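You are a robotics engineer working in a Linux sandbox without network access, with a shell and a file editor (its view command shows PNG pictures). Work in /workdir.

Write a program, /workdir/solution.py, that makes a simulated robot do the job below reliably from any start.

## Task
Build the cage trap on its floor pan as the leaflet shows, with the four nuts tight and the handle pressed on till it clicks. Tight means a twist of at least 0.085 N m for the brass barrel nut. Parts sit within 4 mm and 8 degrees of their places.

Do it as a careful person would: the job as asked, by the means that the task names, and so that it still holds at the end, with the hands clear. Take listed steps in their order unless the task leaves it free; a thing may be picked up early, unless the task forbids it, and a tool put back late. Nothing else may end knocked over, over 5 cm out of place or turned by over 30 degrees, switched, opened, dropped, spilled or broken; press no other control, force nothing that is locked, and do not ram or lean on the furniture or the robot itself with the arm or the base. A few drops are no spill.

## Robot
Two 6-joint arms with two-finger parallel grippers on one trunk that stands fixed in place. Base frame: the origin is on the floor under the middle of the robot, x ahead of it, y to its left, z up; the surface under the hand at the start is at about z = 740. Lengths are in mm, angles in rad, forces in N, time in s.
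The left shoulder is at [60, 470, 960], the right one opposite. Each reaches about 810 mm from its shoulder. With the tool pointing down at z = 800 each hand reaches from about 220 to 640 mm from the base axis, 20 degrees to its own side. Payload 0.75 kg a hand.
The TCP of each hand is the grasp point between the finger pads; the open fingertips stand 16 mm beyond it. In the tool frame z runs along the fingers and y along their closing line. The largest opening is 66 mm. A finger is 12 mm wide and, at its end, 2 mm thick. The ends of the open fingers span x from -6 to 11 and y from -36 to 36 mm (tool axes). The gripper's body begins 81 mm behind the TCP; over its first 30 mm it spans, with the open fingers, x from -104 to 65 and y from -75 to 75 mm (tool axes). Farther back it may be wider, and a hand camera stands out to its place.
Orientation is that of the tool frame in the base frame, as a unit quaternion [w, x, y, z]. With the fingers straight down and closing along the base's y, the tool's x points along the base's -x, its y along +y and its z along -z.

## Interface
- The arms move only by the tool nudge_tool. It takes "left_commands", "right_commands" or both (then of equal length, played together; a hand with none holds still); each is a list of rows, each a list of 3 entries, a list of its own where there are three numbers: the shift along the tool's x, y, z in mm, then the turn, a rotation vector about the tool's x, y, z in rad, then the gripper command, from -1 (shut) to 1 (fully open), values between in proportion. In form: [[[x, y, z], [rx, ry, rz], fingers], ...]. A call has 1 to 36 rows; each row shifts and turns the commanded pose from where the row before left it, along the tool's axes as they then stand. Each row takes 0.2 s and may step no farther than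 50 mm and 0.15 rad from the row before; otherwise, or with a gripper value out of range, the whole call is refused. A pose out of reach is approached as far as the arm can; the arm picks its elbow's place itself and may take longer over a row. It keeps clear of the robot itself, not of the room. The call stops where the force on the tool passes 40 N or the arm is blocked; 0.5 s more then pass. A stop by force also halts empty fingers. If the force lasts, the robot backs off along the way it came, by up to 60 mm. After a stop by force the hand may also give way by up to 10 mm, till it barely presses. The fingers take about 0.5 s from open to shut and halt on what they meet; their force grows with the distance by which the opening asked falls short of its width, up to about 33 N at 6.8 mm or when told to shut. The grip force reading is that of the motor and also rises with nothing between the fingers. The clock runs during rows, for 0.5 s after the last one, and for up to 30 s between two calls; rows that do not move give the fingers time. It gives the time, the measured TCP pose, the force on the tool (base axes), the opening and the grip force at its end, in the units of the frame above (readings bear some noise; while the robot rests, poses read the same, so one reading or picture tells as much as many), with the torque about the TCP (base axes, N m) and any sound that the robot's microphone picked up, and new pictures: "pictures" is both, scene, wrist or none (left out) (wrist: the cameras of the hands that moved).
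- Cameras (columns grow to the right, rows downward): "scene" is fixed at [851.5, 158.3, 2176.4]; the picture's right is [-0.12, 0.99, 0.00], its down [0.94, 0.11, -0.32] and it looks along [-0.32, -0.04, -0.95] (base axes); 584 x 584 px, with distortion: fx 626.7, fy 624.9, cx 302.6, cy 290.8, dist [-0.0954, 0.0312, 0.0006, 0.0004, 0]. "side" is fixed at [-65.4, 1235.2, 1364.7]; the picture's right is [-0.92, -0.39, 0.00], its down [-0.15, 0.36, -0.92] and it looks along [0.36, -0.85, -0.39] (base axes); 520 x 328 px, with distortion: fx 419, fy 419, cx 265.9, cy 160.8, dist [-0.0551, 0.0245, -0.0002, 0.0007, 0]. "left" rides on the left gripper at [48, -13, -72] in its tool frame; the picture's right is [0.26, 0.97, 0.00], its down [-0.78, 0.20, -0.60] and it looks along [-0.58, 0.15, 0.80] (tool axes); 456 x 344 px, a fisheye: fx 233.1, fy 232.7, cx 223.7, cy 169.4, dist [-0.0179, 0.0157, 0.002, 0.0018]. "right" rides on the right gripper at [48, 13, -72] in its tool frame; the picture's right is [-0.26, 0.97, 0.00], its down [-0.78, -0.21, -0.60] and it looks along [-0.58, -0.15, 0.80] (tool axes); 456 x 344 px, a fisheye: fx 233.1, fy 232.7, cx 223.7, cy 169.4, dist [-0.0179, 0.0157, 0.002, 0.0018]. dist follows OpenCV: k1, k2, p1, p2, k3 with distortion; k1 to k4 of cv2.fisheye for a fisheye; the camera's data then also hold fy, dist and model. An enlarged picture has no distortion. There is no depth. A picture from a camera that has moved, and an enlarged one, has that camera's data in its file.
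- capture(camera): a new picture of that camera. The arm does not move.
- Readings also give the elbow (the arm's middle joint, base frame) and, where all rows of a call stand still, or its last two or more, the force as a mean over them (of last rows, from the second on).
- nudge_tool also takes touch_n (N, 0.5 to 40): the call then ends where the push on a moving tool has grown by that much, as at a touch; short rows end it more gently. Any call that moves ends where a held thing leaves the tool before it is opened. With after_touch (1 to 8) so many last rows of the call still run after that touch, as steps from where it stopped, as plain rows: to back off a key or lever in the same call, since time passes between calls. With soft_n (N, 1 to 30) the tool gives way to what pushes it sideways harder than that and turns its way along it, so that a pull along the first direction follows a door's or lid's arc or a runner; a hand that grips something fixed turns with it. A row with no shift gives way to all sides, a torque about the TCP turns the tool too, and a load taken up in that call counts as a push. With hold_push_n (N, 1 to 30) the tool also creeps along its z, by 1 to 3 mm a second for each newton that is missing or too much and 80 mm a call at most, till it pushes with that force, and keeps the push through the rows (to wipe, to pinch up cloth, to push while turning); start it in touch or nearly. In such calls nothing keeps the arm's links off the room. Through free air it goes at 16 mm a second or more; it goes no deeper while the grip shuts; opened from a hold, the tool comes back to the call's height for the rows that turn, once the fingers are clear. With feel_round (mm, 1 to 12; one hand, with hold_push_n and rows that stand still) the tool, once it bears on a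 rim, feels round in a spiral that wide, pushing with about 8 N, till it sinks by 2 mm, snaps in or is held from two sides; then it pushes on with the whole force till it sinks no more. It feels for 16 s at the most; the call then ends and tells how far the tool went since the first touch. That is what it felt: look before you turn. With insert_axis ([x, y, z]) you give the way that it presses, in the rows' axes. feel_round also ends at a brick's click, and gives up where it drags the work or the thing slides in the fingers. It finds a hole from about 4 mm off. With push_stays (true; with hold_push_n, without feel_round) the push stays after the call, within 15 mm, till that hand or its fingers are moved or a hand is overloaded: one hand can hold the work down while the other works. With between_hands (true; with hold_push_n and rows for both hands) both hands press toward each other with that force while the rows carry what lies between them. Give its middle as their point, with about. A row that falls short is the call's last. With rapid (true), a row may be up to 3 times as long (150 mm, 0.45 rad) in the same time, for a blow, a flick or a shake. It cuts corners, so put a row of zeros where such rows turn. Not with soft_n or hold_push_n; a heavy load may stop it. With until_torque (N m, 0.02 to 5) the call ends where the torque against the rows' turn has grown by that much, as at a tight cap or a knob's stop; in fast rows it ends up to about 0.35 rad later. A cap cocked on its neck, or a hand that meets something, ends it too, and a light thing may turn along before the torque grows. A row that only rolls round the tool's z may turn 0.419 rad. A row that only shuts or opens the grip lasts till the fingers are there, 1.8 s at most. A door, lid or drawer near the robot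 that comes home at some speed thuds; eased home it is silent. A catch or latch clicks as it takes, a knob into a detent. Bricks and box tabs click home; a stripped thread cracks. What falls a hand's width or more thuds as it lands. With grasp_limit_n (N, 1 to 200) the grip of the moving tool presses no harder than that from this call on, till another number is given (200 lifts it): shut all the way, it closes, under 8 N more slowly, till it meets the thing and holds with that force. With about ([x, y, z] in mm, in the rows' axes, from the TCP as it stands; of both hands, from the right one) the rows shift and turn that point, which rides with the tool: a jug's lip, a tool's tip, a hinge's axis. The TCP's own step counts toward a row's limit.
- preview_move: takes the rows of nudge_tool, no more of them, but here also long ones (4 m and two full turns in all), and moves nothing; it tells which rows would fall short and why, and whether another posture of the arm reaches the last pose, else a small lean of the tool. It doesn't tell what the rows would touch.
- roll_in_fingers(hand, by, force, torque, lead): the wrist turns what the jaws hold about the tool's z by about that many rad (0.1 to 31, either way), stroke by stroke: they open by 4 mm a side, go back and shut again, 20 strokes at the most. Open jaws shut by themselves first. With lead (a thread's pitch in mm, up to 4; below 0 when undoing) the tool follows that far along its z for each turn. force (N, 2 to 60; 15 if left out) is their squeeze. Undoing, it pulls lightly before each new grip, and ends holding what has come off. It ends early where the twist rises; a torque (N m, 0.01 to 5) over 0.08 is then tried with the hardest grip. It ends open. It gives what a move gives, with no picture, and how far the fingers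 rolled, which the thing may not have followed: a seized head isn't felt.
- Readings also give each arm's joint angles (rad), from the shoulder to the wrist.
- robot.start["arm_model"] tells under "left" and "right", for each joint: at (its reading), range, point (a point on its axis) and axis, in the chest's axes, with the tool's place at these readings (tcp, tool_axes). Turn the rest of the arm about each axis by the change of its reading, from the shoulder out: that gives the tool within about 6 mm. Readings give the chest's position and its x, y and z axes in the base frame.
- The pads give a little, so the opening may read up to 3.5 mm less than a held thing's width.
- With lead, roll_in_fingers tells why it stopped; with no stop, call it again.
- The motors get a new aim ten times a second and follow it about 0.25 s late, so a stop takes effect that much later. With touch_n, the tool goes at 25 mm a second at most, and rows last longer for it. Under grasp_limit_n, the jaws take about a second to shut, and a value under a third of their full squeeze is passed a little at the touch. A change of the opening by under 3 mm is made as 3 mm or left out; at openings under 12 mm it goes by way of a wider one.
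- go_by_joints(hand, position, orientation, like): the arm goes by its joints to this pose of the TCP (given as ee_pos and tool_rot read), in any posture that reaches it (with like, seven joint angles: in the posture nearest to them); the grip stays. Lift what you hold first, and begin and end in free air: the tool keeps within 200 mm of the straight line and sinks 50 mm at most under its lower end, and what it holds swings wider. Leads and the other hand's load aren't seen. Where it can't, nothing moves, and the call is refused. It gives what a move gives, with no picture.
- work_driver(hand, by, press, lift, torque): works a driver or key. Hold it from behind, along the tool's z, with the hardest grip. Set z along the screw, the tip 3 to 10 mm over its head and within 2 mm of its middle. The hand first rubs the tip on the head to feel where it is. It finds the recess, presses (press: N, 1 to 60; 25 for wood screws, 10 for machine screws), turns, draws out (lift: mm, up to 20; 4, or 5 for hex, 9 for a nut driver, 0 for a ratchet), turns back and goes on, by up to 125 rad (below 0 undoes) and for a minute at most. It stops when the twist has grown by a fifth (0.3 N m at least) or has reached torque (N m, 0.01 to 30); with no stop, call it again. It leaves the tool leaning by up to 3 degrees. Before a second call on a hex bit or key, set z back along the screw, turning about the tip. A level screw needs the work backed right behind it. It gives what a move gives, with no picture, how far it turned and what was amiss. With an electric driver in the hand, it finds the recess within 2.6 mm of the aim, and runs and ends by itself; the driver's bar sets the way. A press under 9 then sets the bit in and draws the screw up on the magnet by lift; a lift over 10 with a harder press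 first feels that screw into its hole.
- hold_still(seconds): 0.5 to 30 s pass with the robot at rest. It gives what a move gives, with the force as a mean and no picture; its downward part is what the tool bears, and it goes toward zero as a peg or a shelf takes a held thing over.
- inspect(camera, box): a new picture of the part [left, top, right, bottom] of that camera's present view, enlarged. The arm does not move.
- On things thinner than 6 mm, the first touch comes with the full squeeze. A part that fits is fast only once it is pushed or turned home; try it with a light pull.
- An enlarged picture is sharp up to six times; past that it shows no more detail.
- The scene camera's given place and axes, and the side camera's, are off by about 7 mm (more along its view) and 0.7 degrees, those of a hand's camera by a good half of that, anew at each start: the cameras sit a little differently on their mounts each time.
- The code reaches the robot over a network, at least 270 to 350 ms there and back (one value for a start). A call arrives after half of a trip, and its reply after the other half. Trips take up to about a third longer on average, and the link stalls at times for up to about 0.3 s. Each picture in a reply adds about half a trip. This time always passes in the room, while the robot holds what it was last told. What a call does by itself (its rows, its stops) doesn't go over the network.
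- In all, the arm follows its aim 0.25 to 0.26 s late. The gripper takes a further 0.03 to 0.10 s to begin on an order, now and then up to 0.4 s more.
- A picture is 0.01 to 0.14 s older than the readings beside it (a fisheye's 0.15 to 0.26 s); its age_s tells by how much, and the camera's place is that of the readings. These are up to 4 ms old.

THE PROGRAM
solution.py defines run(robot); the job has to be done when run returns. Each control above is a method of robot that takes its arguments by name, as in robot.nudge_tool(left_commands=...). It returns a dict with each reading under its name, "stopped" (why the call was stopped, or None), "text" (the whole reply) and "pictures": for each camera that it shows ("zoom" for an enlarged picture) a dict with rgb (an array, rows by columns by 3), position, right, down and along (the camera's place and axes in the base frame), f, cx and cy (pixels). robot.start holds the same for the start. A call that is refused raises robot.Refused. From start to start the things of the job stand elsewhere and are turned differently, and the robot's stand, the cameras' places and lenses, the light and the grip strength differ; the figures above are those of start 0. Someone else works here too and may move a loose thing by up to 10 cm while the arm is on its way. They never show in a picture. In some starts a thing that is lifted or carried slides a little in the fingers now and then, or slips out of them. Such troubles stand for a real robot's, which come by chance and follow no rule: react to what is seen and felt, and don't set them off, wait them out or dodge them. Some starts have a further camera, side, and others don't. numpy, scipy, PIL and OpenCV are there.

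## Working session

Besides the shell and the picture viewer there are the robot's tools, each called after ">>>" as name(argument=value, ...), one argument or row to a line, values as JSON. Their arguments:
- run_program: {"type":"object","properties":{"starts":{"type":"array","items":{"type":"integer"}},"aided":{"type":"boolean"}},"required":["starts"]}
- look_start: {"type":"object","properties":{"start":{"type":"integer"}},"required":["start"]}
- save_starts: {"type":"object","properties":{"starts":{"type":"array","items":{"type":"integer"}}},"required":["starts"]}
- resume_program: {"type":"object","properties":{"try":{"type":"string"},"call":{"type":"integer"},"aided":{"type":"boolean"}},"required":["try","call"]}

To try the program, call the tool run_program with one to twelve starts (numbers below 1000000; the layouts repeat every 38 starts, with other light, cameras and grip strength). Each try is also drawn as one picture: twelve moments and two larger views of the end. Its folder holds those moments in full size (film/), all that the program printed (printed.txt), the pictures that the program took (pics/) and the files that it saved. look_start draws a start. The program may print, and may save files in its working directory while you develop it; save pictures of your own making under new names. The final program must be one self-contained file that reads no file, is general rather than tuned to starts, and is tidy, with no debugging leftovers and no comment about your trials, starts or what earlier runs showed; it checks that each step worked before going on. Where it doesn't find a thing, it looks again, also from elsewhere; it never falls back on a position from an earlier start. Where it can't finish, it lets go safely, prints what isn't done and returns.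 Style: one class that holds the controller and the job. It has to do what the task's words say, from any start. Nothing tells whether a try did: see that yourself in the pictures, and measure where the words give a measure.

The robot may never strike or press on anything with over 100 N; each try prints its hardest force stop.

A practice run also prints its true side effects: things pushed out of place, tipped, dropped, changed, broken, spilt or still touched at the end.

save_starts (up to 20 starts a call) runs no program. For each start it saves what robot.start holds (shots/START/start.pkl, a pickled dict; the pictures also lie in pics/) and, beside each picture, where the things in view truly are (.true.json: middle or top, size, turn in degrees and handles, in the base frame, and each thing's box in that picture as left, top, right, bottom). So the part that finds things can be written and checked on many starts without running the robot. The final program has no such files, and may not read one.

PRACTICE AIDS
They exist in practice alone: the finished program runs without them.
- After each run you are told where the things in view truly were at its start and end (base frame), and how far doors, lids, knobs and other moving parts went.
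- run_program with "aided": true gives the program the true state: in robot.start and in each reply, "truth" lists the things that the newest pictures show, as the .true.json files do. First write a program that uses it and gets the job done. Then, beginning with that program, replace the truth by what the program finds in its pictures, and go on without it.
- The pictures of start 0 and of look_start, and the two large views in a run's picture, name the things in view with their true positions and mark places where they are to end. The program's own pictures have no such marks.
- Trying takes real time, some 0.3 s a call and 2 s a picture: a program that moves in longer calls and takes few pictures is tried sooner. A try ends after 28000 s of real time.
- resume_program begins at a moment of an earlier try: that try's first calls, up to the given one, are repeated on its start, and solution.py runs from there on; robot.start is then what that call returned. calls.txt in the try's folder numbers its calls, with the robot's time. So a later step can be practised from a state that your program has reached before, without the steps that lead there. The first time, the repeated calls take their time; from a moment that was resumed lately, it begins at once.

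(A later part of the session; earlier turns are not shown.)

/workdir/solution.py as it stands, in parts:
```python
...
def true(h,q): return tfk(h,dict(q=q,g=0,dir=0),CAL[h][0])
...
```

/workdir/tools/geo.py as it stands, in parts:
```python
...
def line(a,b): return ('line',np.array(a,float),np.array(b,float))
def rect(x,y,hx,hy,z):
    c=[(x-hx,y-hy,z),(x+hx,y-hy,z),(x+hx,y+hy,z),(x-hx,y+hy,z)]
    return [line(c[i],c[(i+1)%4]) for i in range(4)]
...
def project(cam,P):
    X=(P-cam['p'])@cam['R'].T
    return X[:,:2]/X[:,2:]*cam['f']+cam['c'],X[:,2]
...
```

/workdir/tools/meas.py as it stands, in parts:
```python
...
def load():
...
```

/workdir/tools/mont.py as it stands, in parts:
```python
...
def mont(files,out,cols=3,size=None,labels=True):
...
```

```bash
cd /workdir && cat tools/kin.py tools/geo.py && cat solution.py
```

```text
import numpy as np
from scipy.spatial.transform import Rotation as Rot
SH={'left':np.array([60,470,960.]),'right':np.array([60,-470,960.])}
SG={'left':np.array([-1,1,1,-1,1,-1.]),'right':np.ones(6)}
L1=np.hypot(59.55,300);BEND=np.arctan2(59.55,300);L2=300;L3=199.7
def rz(a): c,s=np.cos(a),np.sin(a); return np.array([[c,-s,0],[s,c,0],[0,0,1]])
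def ry(a): c,s=np.cos(a),np.sin(a); return np.array([[c,0,s],[0,1,0],[-s,0,c]])
def fk(h,q,full=False):
    R0=rz(q[0]); E=SH[h]+R0@ry(q[1]+BEND)[:,2]*L1; R2=R0@ry(q[1]+q[2]); W=E+R2[:,2]*L2; R3=R2@rz(q[3]); R=R3@ry(q[4])@rz(q[5])
    T=np.eye(4);T[:3,:3]=R;T[:3,3]=W+L3*R[:,2]
    if full: return T,np.array([SH[h],SH[h],E,W,W,W]),np.array([[0,0,1],R0[:,1],R0[:,1],R2[:,2],R3[:,1],R[:,2]])
    return T
def jac(h,q):
    T,P,A=fk(h,q,True); return np.r_[np.cross(A,T[:3,3]-P).T,A.T]
def ik(h,T):
    W=T[:3,3]-L3*T[:3,2]-SH[h]; r=np.hypot(*W[:2]); d=np.linalg.norm(W); c=(d*d-L1*L1-L2*L2)/(2*L1*L2)
    if c>1: return None
    e=np.arccos(c); q0=np.arctan2(W[1],W[0]); q1=np.arctan2(r,W[2])-np.arctan2(L2*np.sin(e),L1+L2*c)-BEND; q2=e+BEND
    M=(rz(q0)@ry(q1+q2)).T@T[:3,:3]
    return np.array([q0,q1,q2,np.arctan2(M[1,2],M[0,2]),np.arccos(M[2,2]),np.arctan2(M[2,1],-M[2,0])])
def diff(A,B): return np.r_[B[:3,3]-A[:3,3],Rot.from_matrix(B[:3,:3]@A[:3,:3].T).as_rotvec()]
def readT(h,r):
    T=np.eye(4);T[:3,3]=r[h+'_ee_pos'];T[:3,:3]=Rot.from_quat(r[h+'_tool_rot'],scalar_first=True).as_matrix();return T
def readq0(h,r): return np.array(r[h+'_joint angles'])[[0,1,3,4,5,6]]*SG[h]
def readq(h,r):
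    q=readq0(h,r); w=np.array([1/.06]*3+[1/.0006]*3); J=jac(h,q)*w[:,None]
    return q+np.linalg.solve(J.T@J+np.eye(6)/.0006**2,J.T@(diff(fk(h,q),readT(h,r))*w))
def pose(p,az,tilt,roll):
    T=np.eye(4);T[:3,3]=p;T[:3,:3]=rz(az)@ry(np.pi-tilt)@rz(roll);return T
def rows(h,qa,qb,g,mm=45,rad=.14):
    n=1
    while True:
        Ts=[fk(h,qa+(qb-qa)*k/n) for k in range(n+1)]; D=[np.linalg.inv(a)@b for a,b in zip(Ts,Ts[1:])]
        R=[[d[:3,3].tolist(),Rot.from_matrix(d[:3,:3]).as_rotvec().tolist(),g] for d in D]
        if all(np.linalg.norm(r[0])<mm and np.linalg.norm(r[1])<rad for r in R): return R
        n+=1
"""Measuring tool: parametric edge model fitted to enlarged pictures."""
import numpy as np, cv2, pickle
from scipy.spatial.transform import Rotation as Rot
def box(x0,x1,y0,y1,z0,z1,draw=True): return ('box',np.array([x0,y0,z0],float),np.array([x1,y1,z1],float),draw)
def cbox(x,y,hx,hy,z0,z1,draw=True): return box(x-hx,x+hx,y-hy,y+hy,z0,z1,draw)
def cyl(a,b,r,rims=True): return ('cyl',np.array(a,float),np.array(b,float),r,rims)
def ring(c,r,n=(0,0,1)): return ('ring',np.array(c,float),np.array(n,float),r)
def ball(c,r): return ('ball',np.array(c,float),r)
def line(a,b): return ('line',np.array(a,float),np.array(b,float))
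def rect(x,y,hx,hy,z):
    c=[(x-hx,y-hy,z),(x+hx,y-hy,z),(x+hx,y+hy,z),(x-hx,y+hy,z)]
    return [line(c[i],c[(i+1)%4]) for i in range(4)]
def basis(n):
    n=n/np.linalg.norm(n); u=np.cross(n,[0.3,0.5,0.81]); u/=np.linalg.norm(u); return u,np.cross(n,u),n
def circle(c,n,r,k=16):
    u,v,_=basis(n); a=np.arange(k)*2*np.pi/k
    d=np.outer(np.cos(a),u)+np.outer(np.sin(a),v); t=np.outer(-np.sin(a),u)+np.outer(np.cos(a),v)
    return np.stack([c+r*d-0.05*t,c+r*d+0.05*t],1)
E12=np.array([[[ (0 if ax==k else (i if k==(ax+1)%3 else j)) for k in range(3)],[ (1 if ax==k else (i if k==(ax+1)%3 else j)) for k in range(3)]] for ax in range(3) for i in (0,1) for j in (0,1)])
def segs(p,eye):
    if p[0]=='box': return p[1]+E12*(p[2]-p[1]) if p[3] else np.zeros((0,2,3))
    if p[0]=='line': return np.array([[p[1],p[2]]])
    if p[0]=='ring': return circle(p[1],p[2],p[3])
    if p[0]=='ball': return circle(p[1],eye-p[1],p[2],10)
    a,b,r=p[1:4]; n=(b-a)/np.linalg.norm(b-a); e=eye-a; e=e-(e@n)*n; d=np.linalg.norm(e); e/=d; s=np.cross(n,e); k=min(r/d,1)
    out=[np.array([[a+r*(k*e+g*np.sqrt(1-k*k)*s),b+r*(k*e+g*np.sqrt(1-k*k)*s)] for g in (-1,1)])]
    if p[4]: out+=[circle(a,n,r),circle(b,n,r)]
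    return np.concatenate(out)
def planes(p):
    if p[0]=='box': return np.r_[np.eye(3),-np.eye(3)],np.r_[p[2],-p[1]]
    if p[0]=='cyl':
        u,v,n=basis(p[2]-p[1]); a=np.arange(12)*np.pi/6; N=np.outer(np.cos(a),u)+np.outer(np.sin(a),v)
        return np.r_[N,[n],[-n]],np.r_[N@p[1]+p[3]*0.965,n@p[2],-n@p[1]]
def hidden(prims,P,eye):
    H=np.zeros(len(P),bool); D=eye-P
    for p in prims:
        pl=planes(p)
        if pl is None: continue
        N,d=pl; num=d-0.08-P@N.T; den=D@N.T; den[abs(den)<1e-9]=1e-9; t=num/den
        H|=np.maximum(np.where(den<0,t,0).max(1),0)<np.where(den>0,t,1).min(1)
    return H
def project(cam,P):
    X=(P-cam['p'])@cam['R'].T
    return X[:,:2]/X[:,2:]*cam['f']+cam['c'],X[:,2]
def samples(prims,cam,step=7):
    S=[segs(p,cam['p']) for p in prims]; pid=np.concatenate([[i]*len(s) for i,s in enumerate(S)]).astype(int); S=np.concatenate(S)
    a,za=project(cam,S[:,0]); b,zb=project(cam,S[:,1]); n=np.clip((np.linalg.norm(a-b,axis=1)/step).astype(int),1,400); n[(za<5)|(zb<5)]=300
    e=np.repeat(np.arange(len(S)),n); fr=np.concatenate([(np.arange(k)+.5)/k for k in n])
    P=S[e,0]+fr[:,None]*(S[e,1]-S[e,0]); uv,z=project(cam,P); h,w=cam['img'].shape[:2]
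    ok=(z>5)&(uv[:,0]>4)&(uv[:,0]<w-5)&(uv[:,1]>4)&(uv[:,1]<h-5)
    e,fr,P,uv=e[ok],fr[ok],P[ok],uv[ok]; ok=~hidden(prims,P,cam['p']); e,fr,P,uv=e[ok],fr[ok],P[ok],uv[ok]
    T=S[e,1]-S[e,0]; T/=np.linalg.norm(T,axis=1)[:,None]; t=project(cam,P+0.1*T)[0]-uv; t/=np.linalg.norm(t,axis=1)[:,None]+1e-12
    return dict(e=e,fr=fr,P=P,uv=uv,n=np.c_[-t[:,1],t[:,0]],pid=pid[e])
def search(img,uv,n,R,K=4):
    k=np.arange(-R-2,R+3); t=np.c_[n[:,1],-n[:,0]]; prof=0
    for s in (-1.5,0,1.5):
        m=(uv[:,None]+k[None,:,None]*n[:,None]+s*t[:,None]).astype(np.float32)
        prof=prof+cv2.remap(img,m[...,0],m[...,1],cv2.INTER_LINEAR,borderMode=cv2.BORDER_REPLICATE).astype(np.float32)/3
    g=np.linalg.norm(prof[:,2:]-prof[:,:-2],axis=2); a,b,c=g[:,:-2],g[:,1:-1],g[:,2:]
    s=np.where((b>a)&(b>=c),b,0); off=np.arange(-R,R+1)+0.5*(a-c)/np.minimum(a-2*b+c,-1e-6)
    i=np.argsort(-s,1)[:,:K]; s=np.take_along_axis(s,i,1); off=np.where(s>0,np.take_along_axis(off,i,1),99)
    return off,np.clip((s-10)/30,0,1)
def dpix(cam,P,n):
    X=(P-cam['p'])@cam['R'].T; g=np.c_[n,-(n*X[:,:2]).sum(1)/X[:,2]]*(cam['f']/X[:,2:]); return g@cam['R']
def shift(img,uv,n,R,blur=1.5):
    im=cv2.GaussianBlur(img.astype(np.float32),(0,0),1); gx=cv2.Sobel(im,-1,1,0)/4; gy=cv2.Sobel(im,-1,0,1)/4
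    mag=np.sqrt((gx*gx+gy*gy).sum(2))+1e-3; b=np.round(np.arctan2(n[:,1],n[:,0])/np.pi*8).astype(int)%8; acc=np.zeros((2*R+1,2*R+1),np.float32)
    for k in range(8):
        g=np.linalg.norm(gx*np.cos(k*np.pi/8)+gy*np.sin(k*np.pi/8),axis=2); m=(g/mag)**8*np.clip((g-6)/30,0,1); m=np.pad(cv2.GaussianBlur(m.astype(np.float32),(0,0),blur),R)
        for u,v in np.round(uv[b==k]).astype(int): acc+=m[v:v+2*R+1,u:u+2*R+1]
    return acc
def draw(cam,s,sc=1):
    im=cv2.resize(cam['img'][:,:,::-1],None,fx=sc,fy=sc,interpolation=cv2.INTER_CUBIC)
    for u,v in s['uv']: cv2.circle(im,(int(((u+.5)*sc-.5)*16),int(((v+.5)*sc-.5)*16)),14,(0,0,255),-1,cv2.LINE_AA,4)
    return im
import sys,time,pickle; sys.path.insert(0,'/workdir/tools')
from calan2 import *
CAL=pickle.load(open('/workdir/cal0.pkl','rb'))
def true(h,q): return tfk(h,dict(q=q,g=0,dir=0),CAL[h][0])
def tik(h,T):
    x=CAL[h][0]; T=T.copy(); T[:3,3]-=SH[h]; T=np.linalg.inv(ex(np.r_[x[15:20],0]))@T; T[:3,3]+=SH[h]; q=ik(h,T)
    return None if q is None else q-x[6:12]
def run(robot):
    K=np.array([470,60,758.]); cmd={}; cur={}; out={}; rng=np.random.default_rng(0)
    park={'left':pose([230,690,1050],.9,0,0),'right':pose([230,-690,1050],-.9,0,0)}
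    for h in park:
        T=park[h]; r=robot.go_by_joints(hand=h,position=T[:3,3].tolist(),orientation=Rot.from_matrix(T[:3,:3]).as_quat(scalar_first=True).tolist()); cmd[h]=ik(h,T)
    def go(h,q,g=1):
        q=q-grav(h,q)*[0,.0023,.0019,.01,.007,.01]
        R=rows(h,cmd[h],q,g)+[[[0,0,0],[0,0,0],g]]
        for i in range(0,len(R),36):
            r=robot.nudge_tool(**{h+'_commands':R[i:i+36]})
            if r['stopped']: print('stopped',r['stopped']); raise RuntimeError
        cmd[h]=q
        for k in SH: cur[k]=readq(k,r)
    def snap(h,P,size,name):
        C=true(h,cur[h])@CAL[h][1]; X=C[:3,:3].T@(P-C[:3,3]); th=np.arctan2(np.hypot(*X[:2]),X[2]); u,v=X[:2]/np.hypot(*X[:2])*th*233+[223.7,169.4]; w=max(36,233*size/2/np.linalg.norm(X))
        z=robot.inspect(camera=h,box=[max(u-w,0),max(v-w,0),u+w,v+w])['pictures']['zoom']
        out[name]=dict(f=z['f'],c=np.array([z['cx'],z['cy']])-.5,img=z['rgb'],p=C[:3,3],R=C[:3,:3].T,T={k:true(k,cur[k]) for k in SH})
    def view(h,c,targets,tag):
        s=1 if h=='left' else -1; mid=np.mean([t[0] for t in targets.values()],0); best=None
        for i in range(3000):
            T=pose([0,0,0],rng.uniform(-3,3),rng.uniform(0,1.2),rng.uniform(-3,3)); T[:3,3]=c-T[:3,:3]@[48,-13*s,-72]; q=tik(h,T)
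            if q is None or q[2]<.45 or not .3<q[4]<2.1 or abs(q[5])>2.9 or q[1]>1.15 or T[2,3]<905 or (T@[-104,0,-90,1])[2]<915: continue
            d=mid-c; sc=T[:3,:3]@[-.15,.04*s,.99]@d/np.linalg.norm(d)-.01*abs(q-cmd[h]).sum()
            if (best is None or sc>best[0]) and min(fk(h,cmd[h]+(q-cmd[h])*f)[2,3] for f in np.linspace(0,1,8))>900: best=(sc,q)
        if best is None: print('none',tag); return
        go(h,best[1])
        for n,(P,sz) in targets.items():
            try: snap(h,np.array(P),sz,n+tag)
            except robot.Refused as e: print(n,e)
    try:
        t=dict(slot=(K+[-30,52,15],50),ring=(K+[0,82,8],55),pin=(K+[-24,20,8],30),tip=(K+[-52,110,115],25))
        view('left',K+[-120,130,235],t,'1'); del t['tip']; view('left',K+[-110,20,235],t,'2')
        t=dict(lever=([599,102,748],75)); view('left',K+[40,130,235],t,'1'); view('left',K+[110,200,235],t,'2')
        t=dict(shut=(K+[-105,238,110],110),guard=(K+[-105,310,40],100),endp=(K+[-105,380,60],120)); view('left',K+[-200,260,245],t,'1')
        go('left',ik('left',park['left']))
        t=dict(stud=(K+[45,-280,35],55),fork=(K+[45,-388,18],30),lpin=(K+[45,-352,25],30),post=(K+[-82,-265,100],35))
        view('right',K+[-60,-330,225],t,'1'); del t['post']; view('right',K+[45,-480,215],t,'2')
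        t=dict(handle=([297,-67,775],100),cup=([330,31,771],55),nut=([273,-188,766],30))
        view('right',np.array([200,-120,980.]),t,'1'); view('right',np.array([370,-130,980.]),t,'2')
        TL=pose([400,90,1010],-np.pi/2,.9,0); go('left',tik('left',TL))
        view('right',np.array([400,-130,1290.]),dict(gx=((TL@[0,0,-90,1])[:3],260),gxt=((TL@[0,0,-25,1])[:3],130)),'1')
        TL=pose([400,90,1010],-np.pi/2,.9,np.pi/2); go('left',tik('left',TL),0)
        snap('right',(TL@[0,0,-90,1])[:3],260,'gy1'); snap('right',(TL@[0,0,-25,1])[:3],130,'gyt1')
        for n,roll,g in (('sx',0,1),('sy',np.pi/2,-1)):
            go('right',ik('right',park['right'])); TL=pose([400,100,1010],-np.pi/2+.1,np.pi/2,roll-.33); go('left',tik('left',TL),g)
            import ortho
            u,v=ortho.proj(robot.start['pictures']['scene'],(TL@[0,0,-100,1])[:3]); z=robot.inspect(camera='scene',box=[u-70,v-70,u+70,v+70])['pictures']['zoom']
            out[n]=dict(f=z['f'],c=np.array([z['cx'],z['cy']])-.5,img=z['rgb'],p=z['position'],R=np.array([z['right'],z['down'],z['along']]),T={k:true(k,cur[k]) for k in SH})
    finally: pickle.dump(out,open('close.pkl','wb'))
```

```bash
cd /workdir && cat tools/calan.py tools/calan2.py tools/calfit.py tools/mont.py tools/ortho.py && python3 - <<'E'
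import pickle,cv2,numpy as np
d=pickle.load(open('runs/008_start0/close.pkl','rb'))
print(list(d))
ims=[cv2.resize(d[k]['img'][:,:,::-1],(520,520)) for k in ['gx1','gxt1','sx','gy1','gyt1','sy']]
cv2.imwrite('v/grip.png',np.vstack([np.hstack(ims[:3]),np.hstack(ims[3:])]))
E
```

```text
import sys; sys.path.insert(0,'tools')
from kin import *
import pickle
from scipy.optimize import least_squares
np.set_printoptions(precision=1,suppress=True,linewidth=220,sign=' ',floatmode='fixed')
def ex(v): T=np.eye(4);T[:3,3]=v[:3];T[:3,:3]=Rot.from_rotvec(v[3:]).as_matrix();return T
def grav(h,q):
    T,P,A=fk(h,q,True); E,W=P[2],P[3]
    ms=[(0.9,SH[h]+0.7*(E-SH[h]),2),(0.35,E+0.4*(W-E),3),(0.45,E+0.85*(W-E),4),(0.9,T[:3,3]+T[:3,:3]@[-8,0,-115],6)]
    t=np.zeros(6)
    for m,c,n in ms: t[:n]+=(np.cross(c-P[:n],[0,0,-9.81*m])*A[:n]).sum(1)/1000
    return t
def data(st,h,thr=.5):
    g=pickle.load(open(f'runs/006_start{st}/cal2.pkl','rb')); D=[]
    for e in g['log']:
        if e['h']!=h or 'pic' not in e or e['cam'][2][0]<thr: continue
        v=e['pic']; C=np.eye(4); C[:3,:3]=np.array([v['right'],v['down'],v['along']]).T; C[:3,3]=v['position']
        Ct=np.eye(4); Ct[:3,:3]=e['cam'][1].T; Ct[:3,3]=e['cam'][0]
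        q=readq(h,e['r']); D.append(dict(q=q,C=C,Ct=Ct,cmd=e['cmd'],dir=np.sign(e['cmd']-e['prev']),g=grav(h,q),r=e['r']))
    M=np.mean([np.linalg.inv(fk(h,d['q']))@d['C'] for d in D],0); M[:3,:3]=Rot.from_matrix(M[:3,:3]).as_matrix()
    return D,M
if __name__=='__main__':
 for st in sys.argv[2:]:
  for h in SH:
    D,M=data(st,h)
    def err(x,d): return x[6:12]+x[12:18]*d['g']+x[18:24]*d['dir']+x[24:30]*np.tanh(d['g']/.05)
    def res(x): return np.r_[np.concatenate([diff(fk(h,d['q']+err(x,d))@M@ex(x[:6]),d['Ct'])*[1,1,1,200,200,200] for d in D]),x[:3]*.1,x[3:6]*100,x[6:]*10]
    s=least_squares(res,np.zeros(30),loss='soft_l1'); x=s.x
    print(st,h,len(D),'mount',x[:3],x[3:6]*1e3,'\n off',x[6:12]*1e3,'grav',x[12:18]*1e3,'dir',x[18:24]*1e3,'sg',x[24:]*1e3,'rms',np.sqrt((s.fun[:6*len(D)].reshape(-1,6)**2).mean(0)))
    if sys.argv[1]=='v':
      for d in D[:20]:
        qt=ik(h,d['Ct']@np.linalg.inv(M@ex(x[:6])))
        print(' '.join('%6.1f'%v for v in (qt-d['q'])*1e3),'|',''.join('+' if v>0 else '-' for v in d['dir']),' '.join('%5.2f'%v for v in d['g'][1:]),'|',' '.join('%5.1f'%v for v in (d['q']-d['cmd'])*1e3),'|',' '.join('%5.2f'%v for v in d['q']))
import sys; sys.path.insert(0,'tools')
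from calan import *
import calfit
GROUPS=dict(mount=(0,6),off=(6,12),len=(12,15),base=(15,20),grav=(20,26),gain=(26,32),dir=(32,38))
SIG=np.r_[[4]*3,[.006]*3,[.05]*6,[2]*3,[2]*3,[.005]*2,0,.001,.001,.01,.01,.01,[.005]*6,[.002]*6]+1e-9
def tfk(h,d,x):
    q=d['q']*(1+x[26:32])+x[6:12]+x[20:26]*d['g']+x[32:38]*d['dir']; T,P,A=fk(h,q,True)
    T[:3,3]+=x[12]*(P[2]-P[0])/L1+x[13]*A[3]+x[14]*A[5]-SH[h]
    T=ex(np.r_[x[15:20],0])@T; T[:3,3]+=SH[h]; return T
def solve(h,D,M,groups):
    m=np.zeros(38,bool)
    for g in groups: m[slice(*GROUPS[g])]=True
    def full(z): x=np.zeros(38); x[m]=z*SIG[m]; return x
    def res(z): x=full(z); Mx=M@ex(x[:6]); return np.r_[np.concatenate([diff(tfk(h,d,x)@Mx,d['Ct'])*[5,5,5,1400,1400,1400] for d in D]),z]
    s=least_squares(res,np.zeros(m.sum()),loss='soft_l1'); s=least_squares(res,s.x,loss='cauchy',f_scale=2)
    return full(s.x),1.48*np.median(abs(s.fun[:6*len(D)].reshape(-1,6)),0)/5
if __name__=='__main__':
 np.set_printoptions(precision=2)
 for st in sys.argv[2:]:
  for h in SH:
    D,M=data(st,h,.57)
    if sys.argv[1]=='refit':
        x,r=solve(h,D,M,['mount','off','len','base','grav']); KM=calfit.model(calfit.kitmodel())
        g=pickle.load(open(f'runs/006_start{st}/cal2.pkl','rb')); o=g['K']-[470,60,758]
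        for e in g['log']:
            if e['h']!=h or 'pic' not in e: continue
            q=readq(h,e['r']); C=tfk(h,dict(q=q,g=grav(h,q),dir=0),x)@M@ex(x[:6]); v=e['pic']
            c=dict(f=v['f'],c=np.array([v['cx'],v['cy']])-.5,img=v['rgb'],p=C[:3,3]-o,R=C[:3,:3].T); qq=calfit.fitcam(KM,c,False); e['cam']=(c['p']+o,c['R'],qq)
        pickle.dump(g,open(f'runs/006_start{st}/cal2.pkl','wb')); continue
    print(st,h,len(D),{'+'.join(gs):round(float(np.linalg.norm(solve(h,D,M,['mount','off']+gs)[1])),2) for gs in ([],['grav'],['grav','len'],['grav','base'],['grav','gain'],['grav','len','base'],['grav','len','base','dir'],['grav','len','base','dir','gain'])})
    x,r=solve(h,D,M,['mount','off','grav','len','base','dir'])
    print('  mount',x[:3],'off',x[6:12]*1e3,'len',x[12:15],'base',x[15:18],x[18:20]*1e3,'\n  grav',x[21:26]*1e3,'dir',x[32:]*1e3,'res',r)
import sys; sys.path.insert(0,'tools')
from meas import *
import kin
def kitmodel():
    p=pickle.load(open('meas.pkl','rb'))[0]
    p.update(px=470,py=60,sy=52,shy=5,shx=42,six=39,siy=2.2,stop=17,cro=21,cri=18,ctop=9,sty=20,str=4,stz=44,rfz0=12,rfz1=15,rr=2.5,rtop=122)
    return p
def fitcam(M,c,first=True):
    if first:
        s=samples(M,c,6); acc=shift(c['img'],s['uv'],s['n'],50,3); v,u=np.unravel_index(acc.argmax(),acc.shape); d=np.array([u,v])-50
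        m=s['uv'].mean(0); a=np.r_[(m+d-c['c'])/c['f'],1]; b=np.r_[(m-c['c'])/c['f'],1]; a/=np.linalg.norm(a); b/=np.linalg.norm(b)
        c['R']=Rot.from_rotvec(np.cross(b,a)).as_matrix()@c['R']
    for R,sig in ([(16,7),(14,5),(10,3)] if first else [])+[(7,2),(5,1.2),(3,.8),(3,.6)]:
        s=samples(M,c,5); off,w=search(c['img'],s['uv'],s['n'],R); gp=dpix(c,s['P'],s['n']); J=np.c_[-gp,-np.cross(s['P']-c['p'],gp)]; x=np.zeros(6)
        for k in range(10):
            r=off-(J@x)[:,None]; W=w*np.exp(-r*r/2/sig**2); W=W/(W.sum(1,keepdims=True)+0.15); ws=W.sum(1)
            H=np.diag([1/25]*3+[1/.03**2]*3)+J.T@(J*ws[:,None])/sig**2; x=np.linalg.solve(H,J.T@(W*off).sum(1)/sig**2)
        c['p']=c['p']+x[:3]; c['R']=c['R']@Rot.from_rotvec(x[3:]).as_matrix().T
    return ws.mean(),np.sqrt((W*r*r).sum()/ws.sum()),np.sqrt(np.diag(np.linalg.inv(H)))
if __name__=='__main__':
  M=model(kitmodel())
  for st in sys.argv[1:]:
    g=pickle.load(open(f'runs/006_start{st}/cal.pkl','rb')); o=g['K']-[470,60,758]; ims=[];Q=[]
    for e in g['log']:
        if 'pic' not in e: continue
        v=e['pic']; c=dict(f=v['f'],c=np.array([v['cx'],v['cy']])-.5,img=v['rgb'],p=v['position']-o,R=Rot.from_matrix([v['right'],v['down'],v['along']]).as_matrix())
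        q=fitcam(M,c); e['cam']=(c['p']+o,c['R'],q); ims.append(draw(c,samples(M,c))); Q.append(q[0])
    print(st,np.round(Q,2))
    pickle.dump(g,open(f'runs/006_start{st}/cal2.pkl','wb')); mont(ims[::2][:12],f'v/cal{st}.png',4)
import sys,cv2,numpy as np
def mont(files,out,cols=3,size=None,labels=True):
    ims=[cv2.imread(f) if isinstance(f,str) else f for f in files]
    if size: ims=[cv2.resize(i,(size,int(size*i.shape[0]/i.shape[1])),interpolation=cv2.INTER_CUBIC) for i in ims]
    h=max(i.shape[0] for i in ims); w=max(i.shape[1] for i in ims)
    rows=(len(ims)+cols-1)//cols
    M=np.zeros((rows*h,cols*w,3),np.uint8)
    for k,i in enumerate(ims):
        M[k//cols*h:k//cols*h+i.shape[0],k%cols*w:k%cols*w+i.shape[1]]=i
        if labels and isinstance(files[k],str): cv2.putText(M,files[k].split('/')[-1][:-4],(k%cols*w+4,k//cols*h+14),0,0.45,(0,255,255),1)
    cv2.imwrite(out,M)
if __name__=='__main__':
    mont(sys.argv[4:],sys.argv[1],int(sys.argv[2]),int(sys.argv[3]) or None)
import pickle,numpy as np,cv2,sys
def proj(c,P):
    R=np.array([c['right'],c['down'],c['along']]); X=(P-c['position'])@R.T
    x=X[...,0]/X[...,2]; y=X[...,1]/X[...,2]
    if 'dist' in c:
        k=c['dist']; r2=x*x+y*y; s=1+k[0]*r2+k[1]*r2*r2
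        x,y=x*s+2*k[2]*x*y+k[3]*(r2+2*x*x), y*s+k[2]*(r2+2*y*y)+2*k[3]*x*y
    return np.stack([c['f']*x+c['cx'],c.get('fy',c['f'])*y+c['cy']],-1)
def back(c,uv,z):
    R=np.array([c['right'],c['down'],c['along']]); d=np.array([(uv[0]-c['cx'])/c['f'],(uv[1]-c['cy'])/c['f'],1])@R
    return c['position']+d*(z-c['position'][2])/d[2]
def height(c,uv,xy):
    R=np.array([c['right'],c['down'],c['along']]); d=np.array([(uv[0]-c['cx'])/c['f'],(uv[1]-c['cy'])/c['f'],1])@R
    t=(np.array(xy[:2])-c['position'][:2])@d[:2]/(d[:2]@d[:2]); return c['position']+t*d
['slot1', 'ring1', 'pin1', 'tip1', 'slot2', 'ring2', 'pin2', 'lever1', 'lever2', 'shut1', 'guard1', 'endp1', 'stud1', 'fork1', 'lpin1', 'stud2', 'fork2', 'lpin2', 'handle1', 'cup1', 'nut1', 'handle2', 'cup2', 'nut2', 'gx1', 'gxt1', 'gy1', 'gyt1', 'sx', 'sy']
```

View /workdir/v/grip.png

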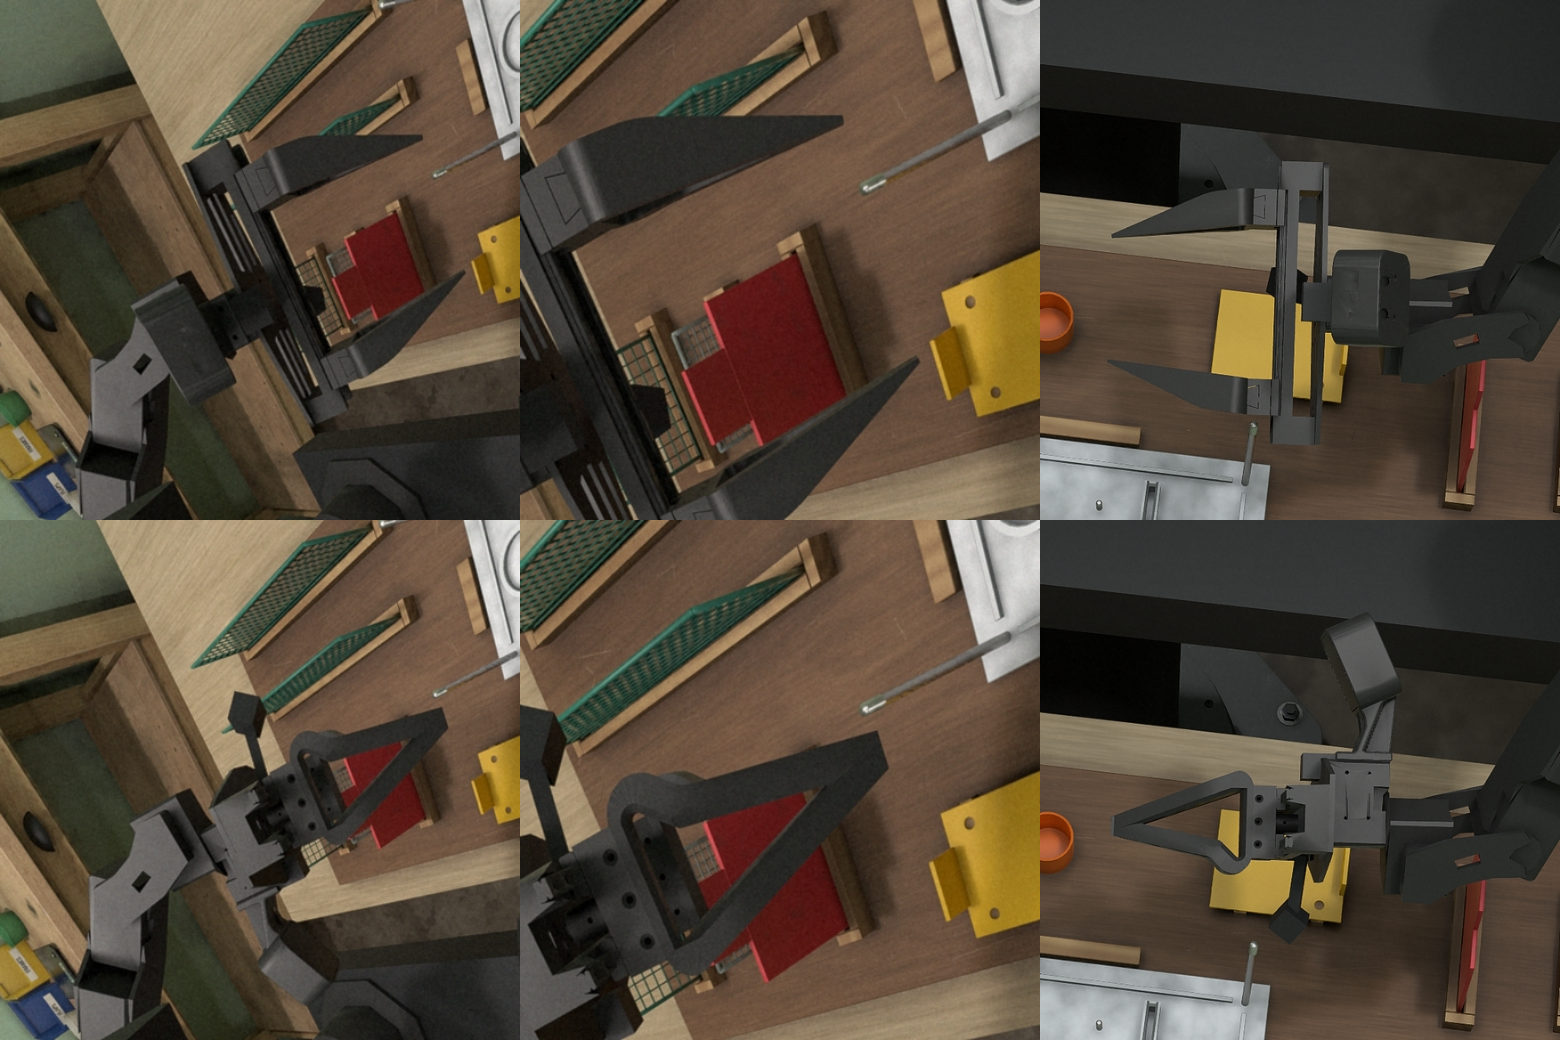

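View /workdir/start0/pics/000_scene.png

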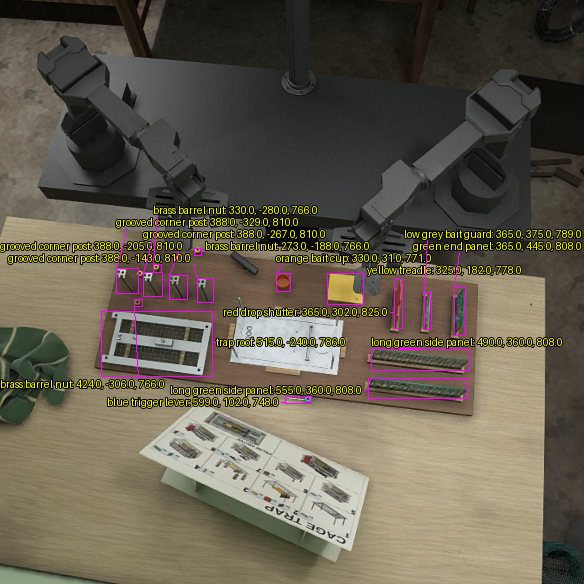

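```bash
cd /workdir && cat > tools/rect.py <<'E'
import numpy as np,cv2
from geo import project
def rectify(c,o,u,v,ur,vr,s,grid=10,lab=20):
    """picture of the plane o+a*u+b*v, a in ur (right), b in vr (up), s px per mm"""
    a=np.arange(ur[0],ur[1],1/s); b=np.arange(vr[1],vr[0],-1/s); A,B=np.meshgrid(a,b)
    P=np.array(o)+A[...,None]*np.array(u)+B[...,None]*np.array(v); uv=project(c,P.reshape(-1,3))[0].reshape(*A.shape,2).astype(np.float32)
    im=cv2.remap(c['img'][:,:,::-1].copy(),uv[...,0],uv[...,1],cv2.INTER_CUBIC); im=(255*(im/255)**.75).astype(np.uint8); ov=im.copy()
    for x in np.arange(np.ceil(ur[0]/grid)*grid,ur[1],grid):
        px=int(round((x-ur[0])*s)); cv2.line(ov,(px,0),(px,len(b)),(0,255,255) if x else (0,0,255),1)
    for y in np.arange(np.ceil(vr[0]/grid)*grid,vr[1],grid):
        py=int(round((vr[1]-y)*s)); cv2.line(ov,(0,py),(len(a),py),(0,255,255) if y else (0,0,255),1)
    im=cv2.addWeighted(im,.7,ov,.3,0)
    for x in np.arange(np.ceil(ur[0]/lab)*lab,ur[1],lab): cv2.putText(im,'%g'%x,(int((x-ur[0])*s)+1,len(b)-3),0,.38,(255,255,0),1)
    for y in np.arange(np.ceil(vr[0]/lab)*lab,vr[1],lab): cv2.putText(im,'%g'%y,(1,int((vr[1]-y)*s)-2),0,.38,(255,255,0),1)
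    return im
E
python3 - <<'E'
import sys; sys.path.insert(0,'tools')
import pickle
from rect import *
from mont import mont
d=pickle.load(open('runs/008_start0/close.pkl','rb'))
ims=[]
for k,ax in (('gx1',1),('gy1',0),('sx',1),('sy',0)):
    T=d[k]['T']['left']; print(k,np.round(np.linalg.inv(T)@np.r_[d[k]['p'],1]))
    ims.append(rectify(d[k],T[:3,3],T[:3,2],T[:3,ax],(-230,30),(-115,90),3))
mont(ims,'v/grip.png',2)
E
```

```text
gx1 [-352.    8.    1.    1.]
gy1 [ 10. 353.   1.   1.]
sx [-1.244e+03  7.500e+01 -1.100e+01  1.000e+00]
sy [ 7.800e+01  1.245e+03 -3.000e+00  1.000e+00]
```

View /workdir/v/grip.png

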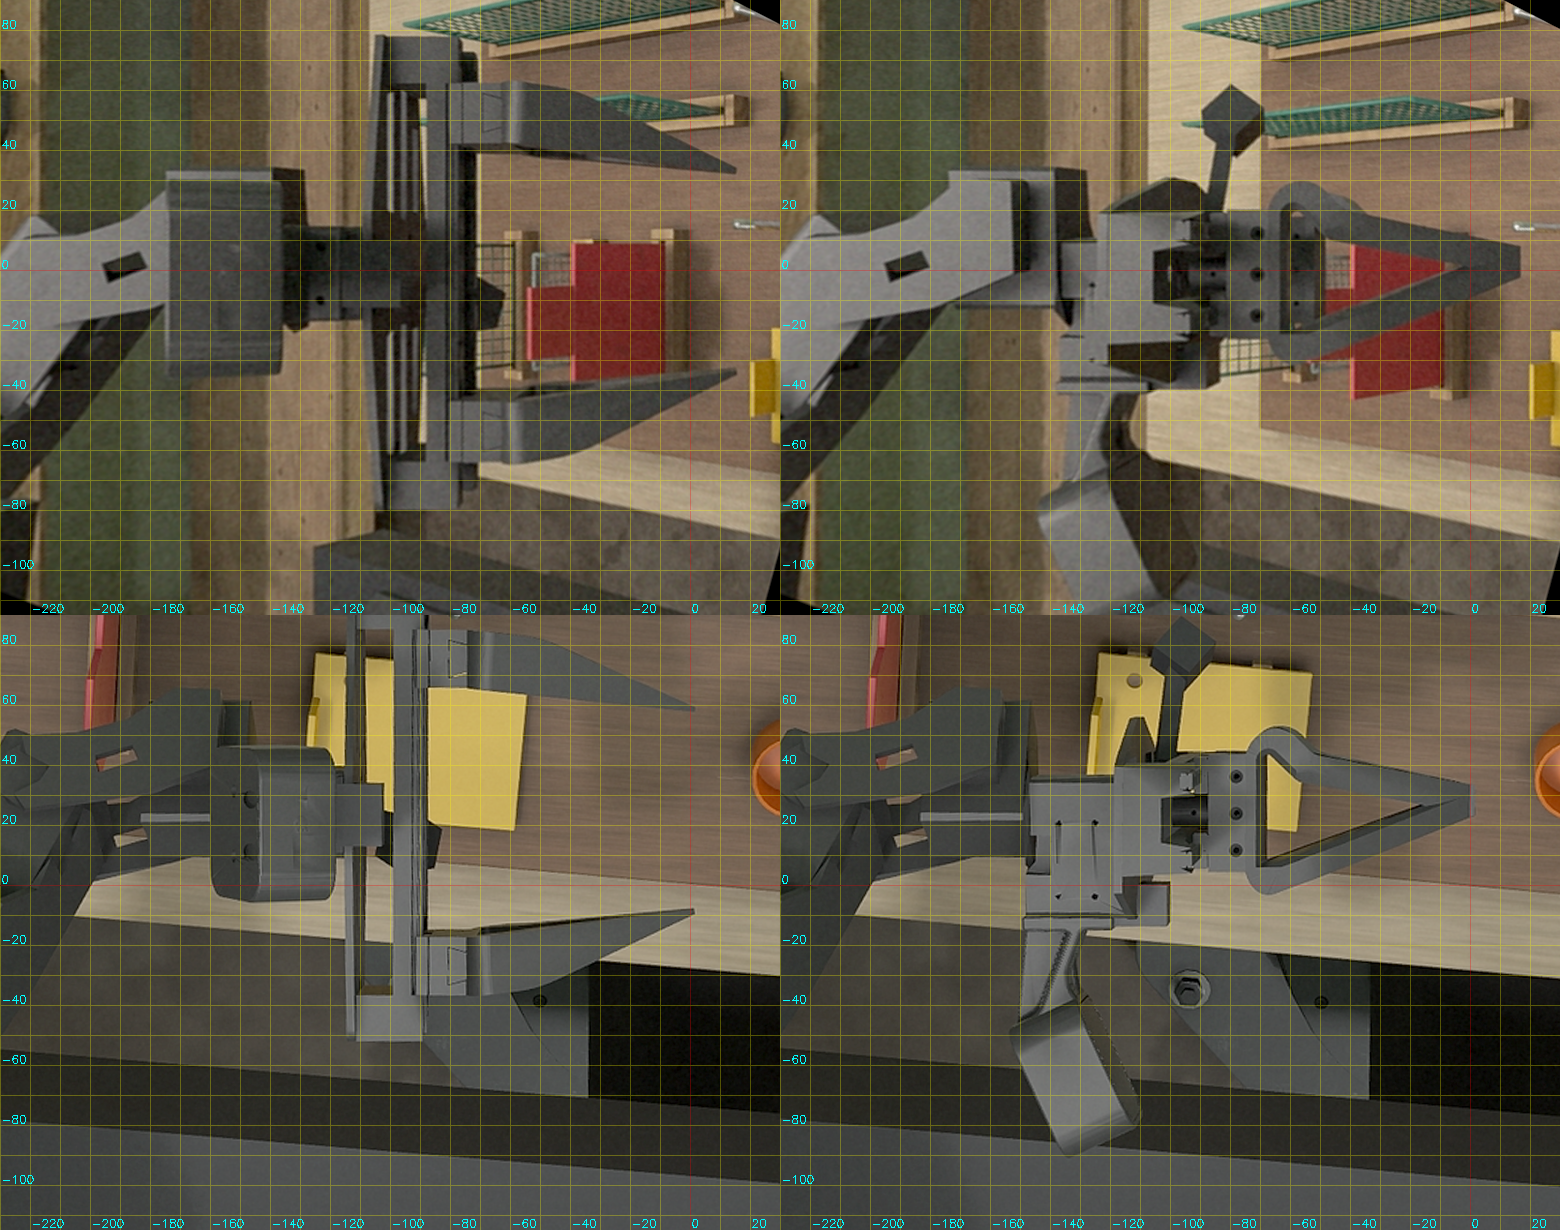

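```bash
cd /workdir
python3 - <<'E'
import sys; sys.path.insert(0,'tools')
import pickle
from rect import *
from mont import mont
d=pickle.load(open('runs/008_start0/close.pkl','rb'))
K=np.array([470,60,758.]); X,Y,Z=np.eye(3)
for k in d: print(k,np.round(d[k]['p']-K),end='; ')
ims=[rectify(d['slot1'],K+17*Z,X,Y,(-50,-10),(32,72),10,2,4),rectify(d['slot2'],K+17*Z,X,Y,(-50,-10),(32,72),10,2,4),rectify(d['ring1'],K+9*Z,X,Y,(-25,25),(57,107),8,2,4),rectify(d['ring2'],K+9*Z,X,Y,(-25,25),(57,107),8,2,4),
rectify(d['pin2'],K+[-24,20,0],-Y,Z,(-10,10),(0,20),20,1,2),rectify(d['tip1'],K+[-52,110,0],[-.28,-.96,0],Z,(-10,10),(105,125),20,1,2),
rectify(d['shut1'],K+[-105,245,0],X,Z,(-70,70),(0,140),2.85,5,10),rectify(d['guard1'],K+[-105,315,0],X,Z,(-50,50),(0,100),4,5,10),
rectify(d['fork1'],K+[45,-300,15],X,Y,(-15,15),(-103,-73),13.3,1,2),rectify(d['fork2'],K+[45,-388,0],X,Z,(-15,15),(5,35),13.3,1,2),
rectify(d['stud1'],K+[45,-300,0],[.43,-.9,0],Z,(-45,5),(5,55),8,2,4),rectify(d['stud2'],K+[45,-280,0],X,Z,(-25,25),(5,55),8,2,4)]
mont(ims,'v/grip.png',4)
E
```

```text
slot1 [-119.  125.  237.]; ring1 [-119.  125.  237.]; pin1 [-119.  125.  237.]; tip1 [-119.  125.  237.]; slot2 [-106.   16.  238.]; ring2 [-106.   16.  238.]; pin2 [-106.   16.  238.]; lever1 [ 45. 129. 241.]; lever2 [116. 200. 241.]; shut1 [-194.  255.  242.]; guard1 [-194.  255.  242.]; endp1 [-194.  255.  242.]; stud1 [ -67. -335.  232.]; fork1 [ -67. -335.  232.]; lpin1 [ -67. -335.  232.]; stud2 [  41. -488.  224.]; fork2 [  41. -488.  224.]; lpin2 [  41. -488.  224.]; handle1 [-271. -182.  225.]; cup1 [-271. -182.  225.]; nut1 [-271. -182.  225.]; handle2 [ -96. -192.  231.]; cup2 [ -96. -192.  231.]; nut2 [ -96. -192.  231.]; gx1 [ -63. -188.  530.]; gxt1 [ -63. -188.  530.]; gy1 [ -63. -189.  532.]; gyt1 [ -63.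 -189.  532.]; sx [ 382.   98. 1418.]; sy [ 382.   98. 1418.]; 
```

View /workdir/v/grip.png

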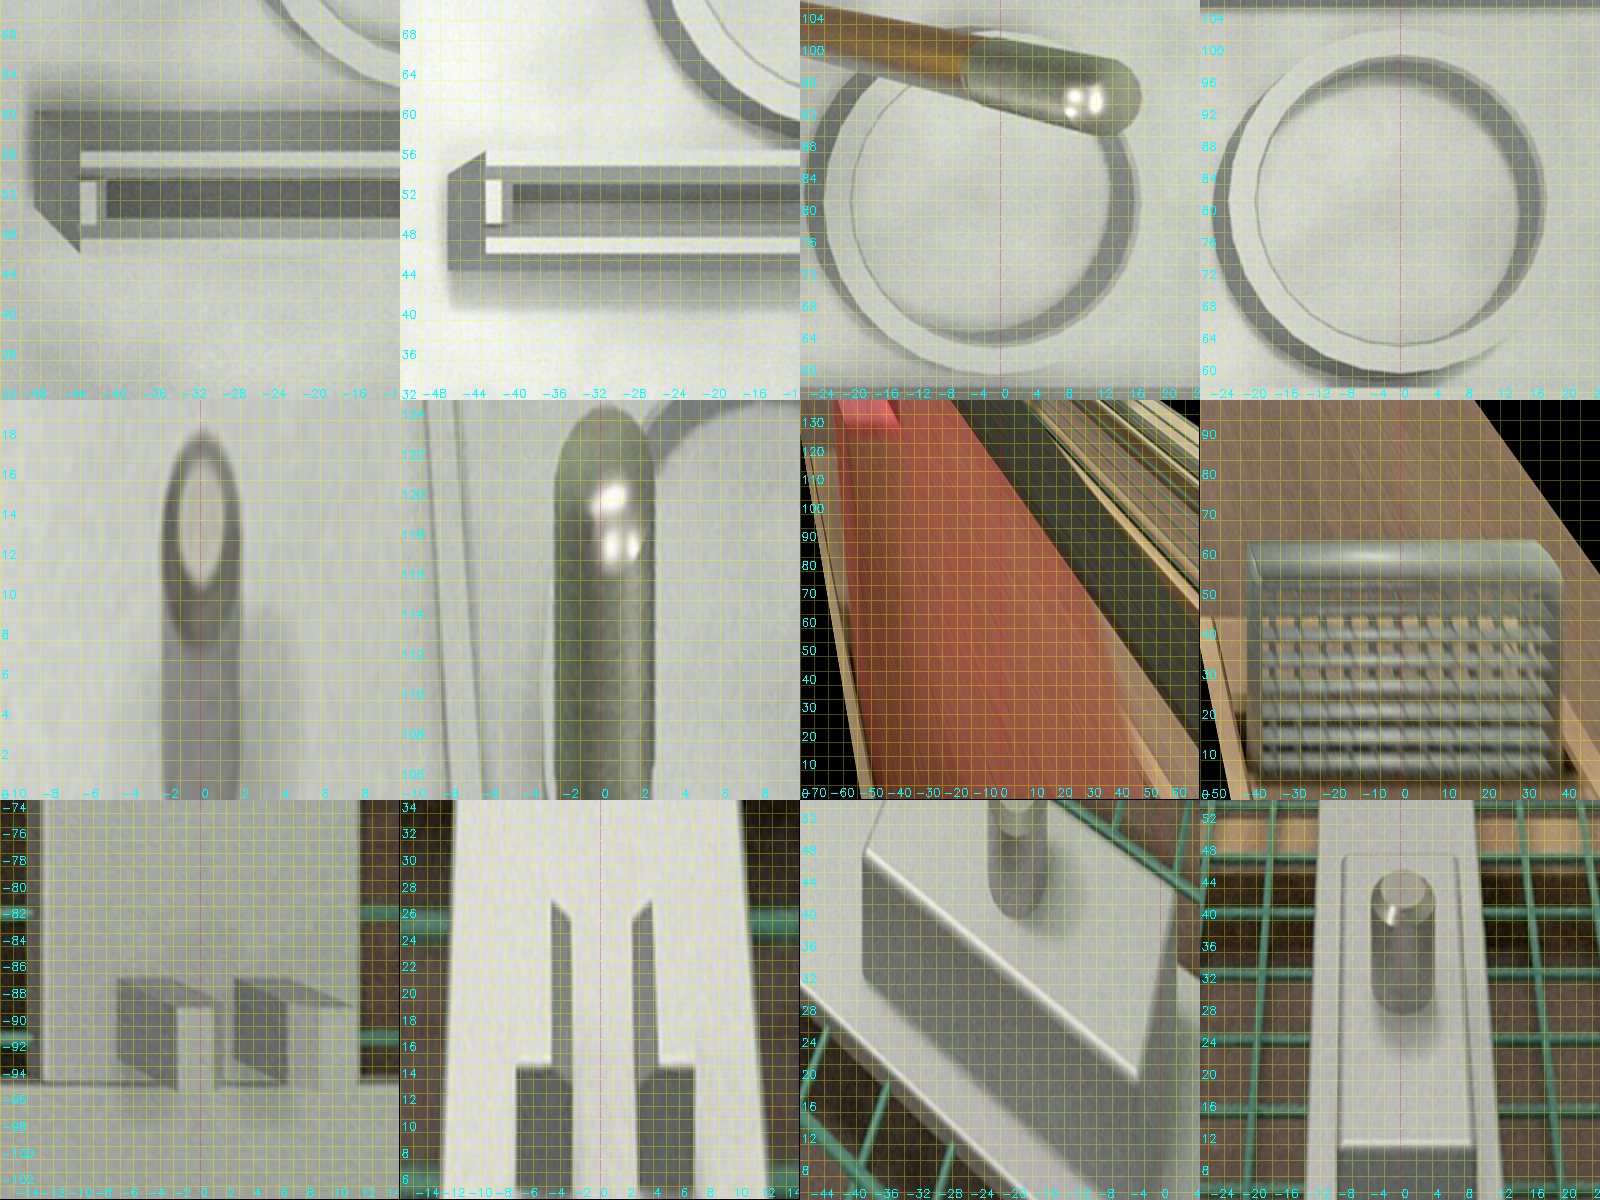

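```bash
cd /workdir && python3 - <<'E'
import sys; sys.path.insert(0,'tools')
import pickle,json
from rect import *
from mont import mont
d=pickle.load(open('runs/008_start0/close.pkl','rb'))
K=np.array([470,60,758.]); X,Y,Z=np.eye(3)
print(open('shots/0/pics/000_scene.true.json').read()[:200] if 0 else '')
import glob
for t in json.load(open(glob.glob('shots/0/**/*scene*.true.json',recursive=True)[0])): print({k:v for k,v in t.items() if k!='box'})
ims=[rectify(d['lever1'],[599,102,744],X,Y,(-40,40),(-40,40),6,5,10),rectify(d['lever2'],[599,102,744],X,Y,(-40,40),(-40,40),6,5,10),
rectify(d['handle1'],[297,-67,780],X,Y,(-50,50),(-50,50),4.8,5,10),rectify(d['handle2'],[297,-67,780],X,Y,(-50,50),(-50,50),4.8,5,10),
rectify(d['nut2'],[273,-188,774],X,Y,(-12,12),(-12,12),20,1,2),rectify(d['cup2'],[330,31,784],X,Y,(-24,24),(-24,24),10,2,4)]
mont(ims,'v/grip.png',3)
E
```

```text
Traceback (most recent call last):
  File "<stdin>", line 9, in <module>
AttributeError: 'str' object has no attribute 'items'
```

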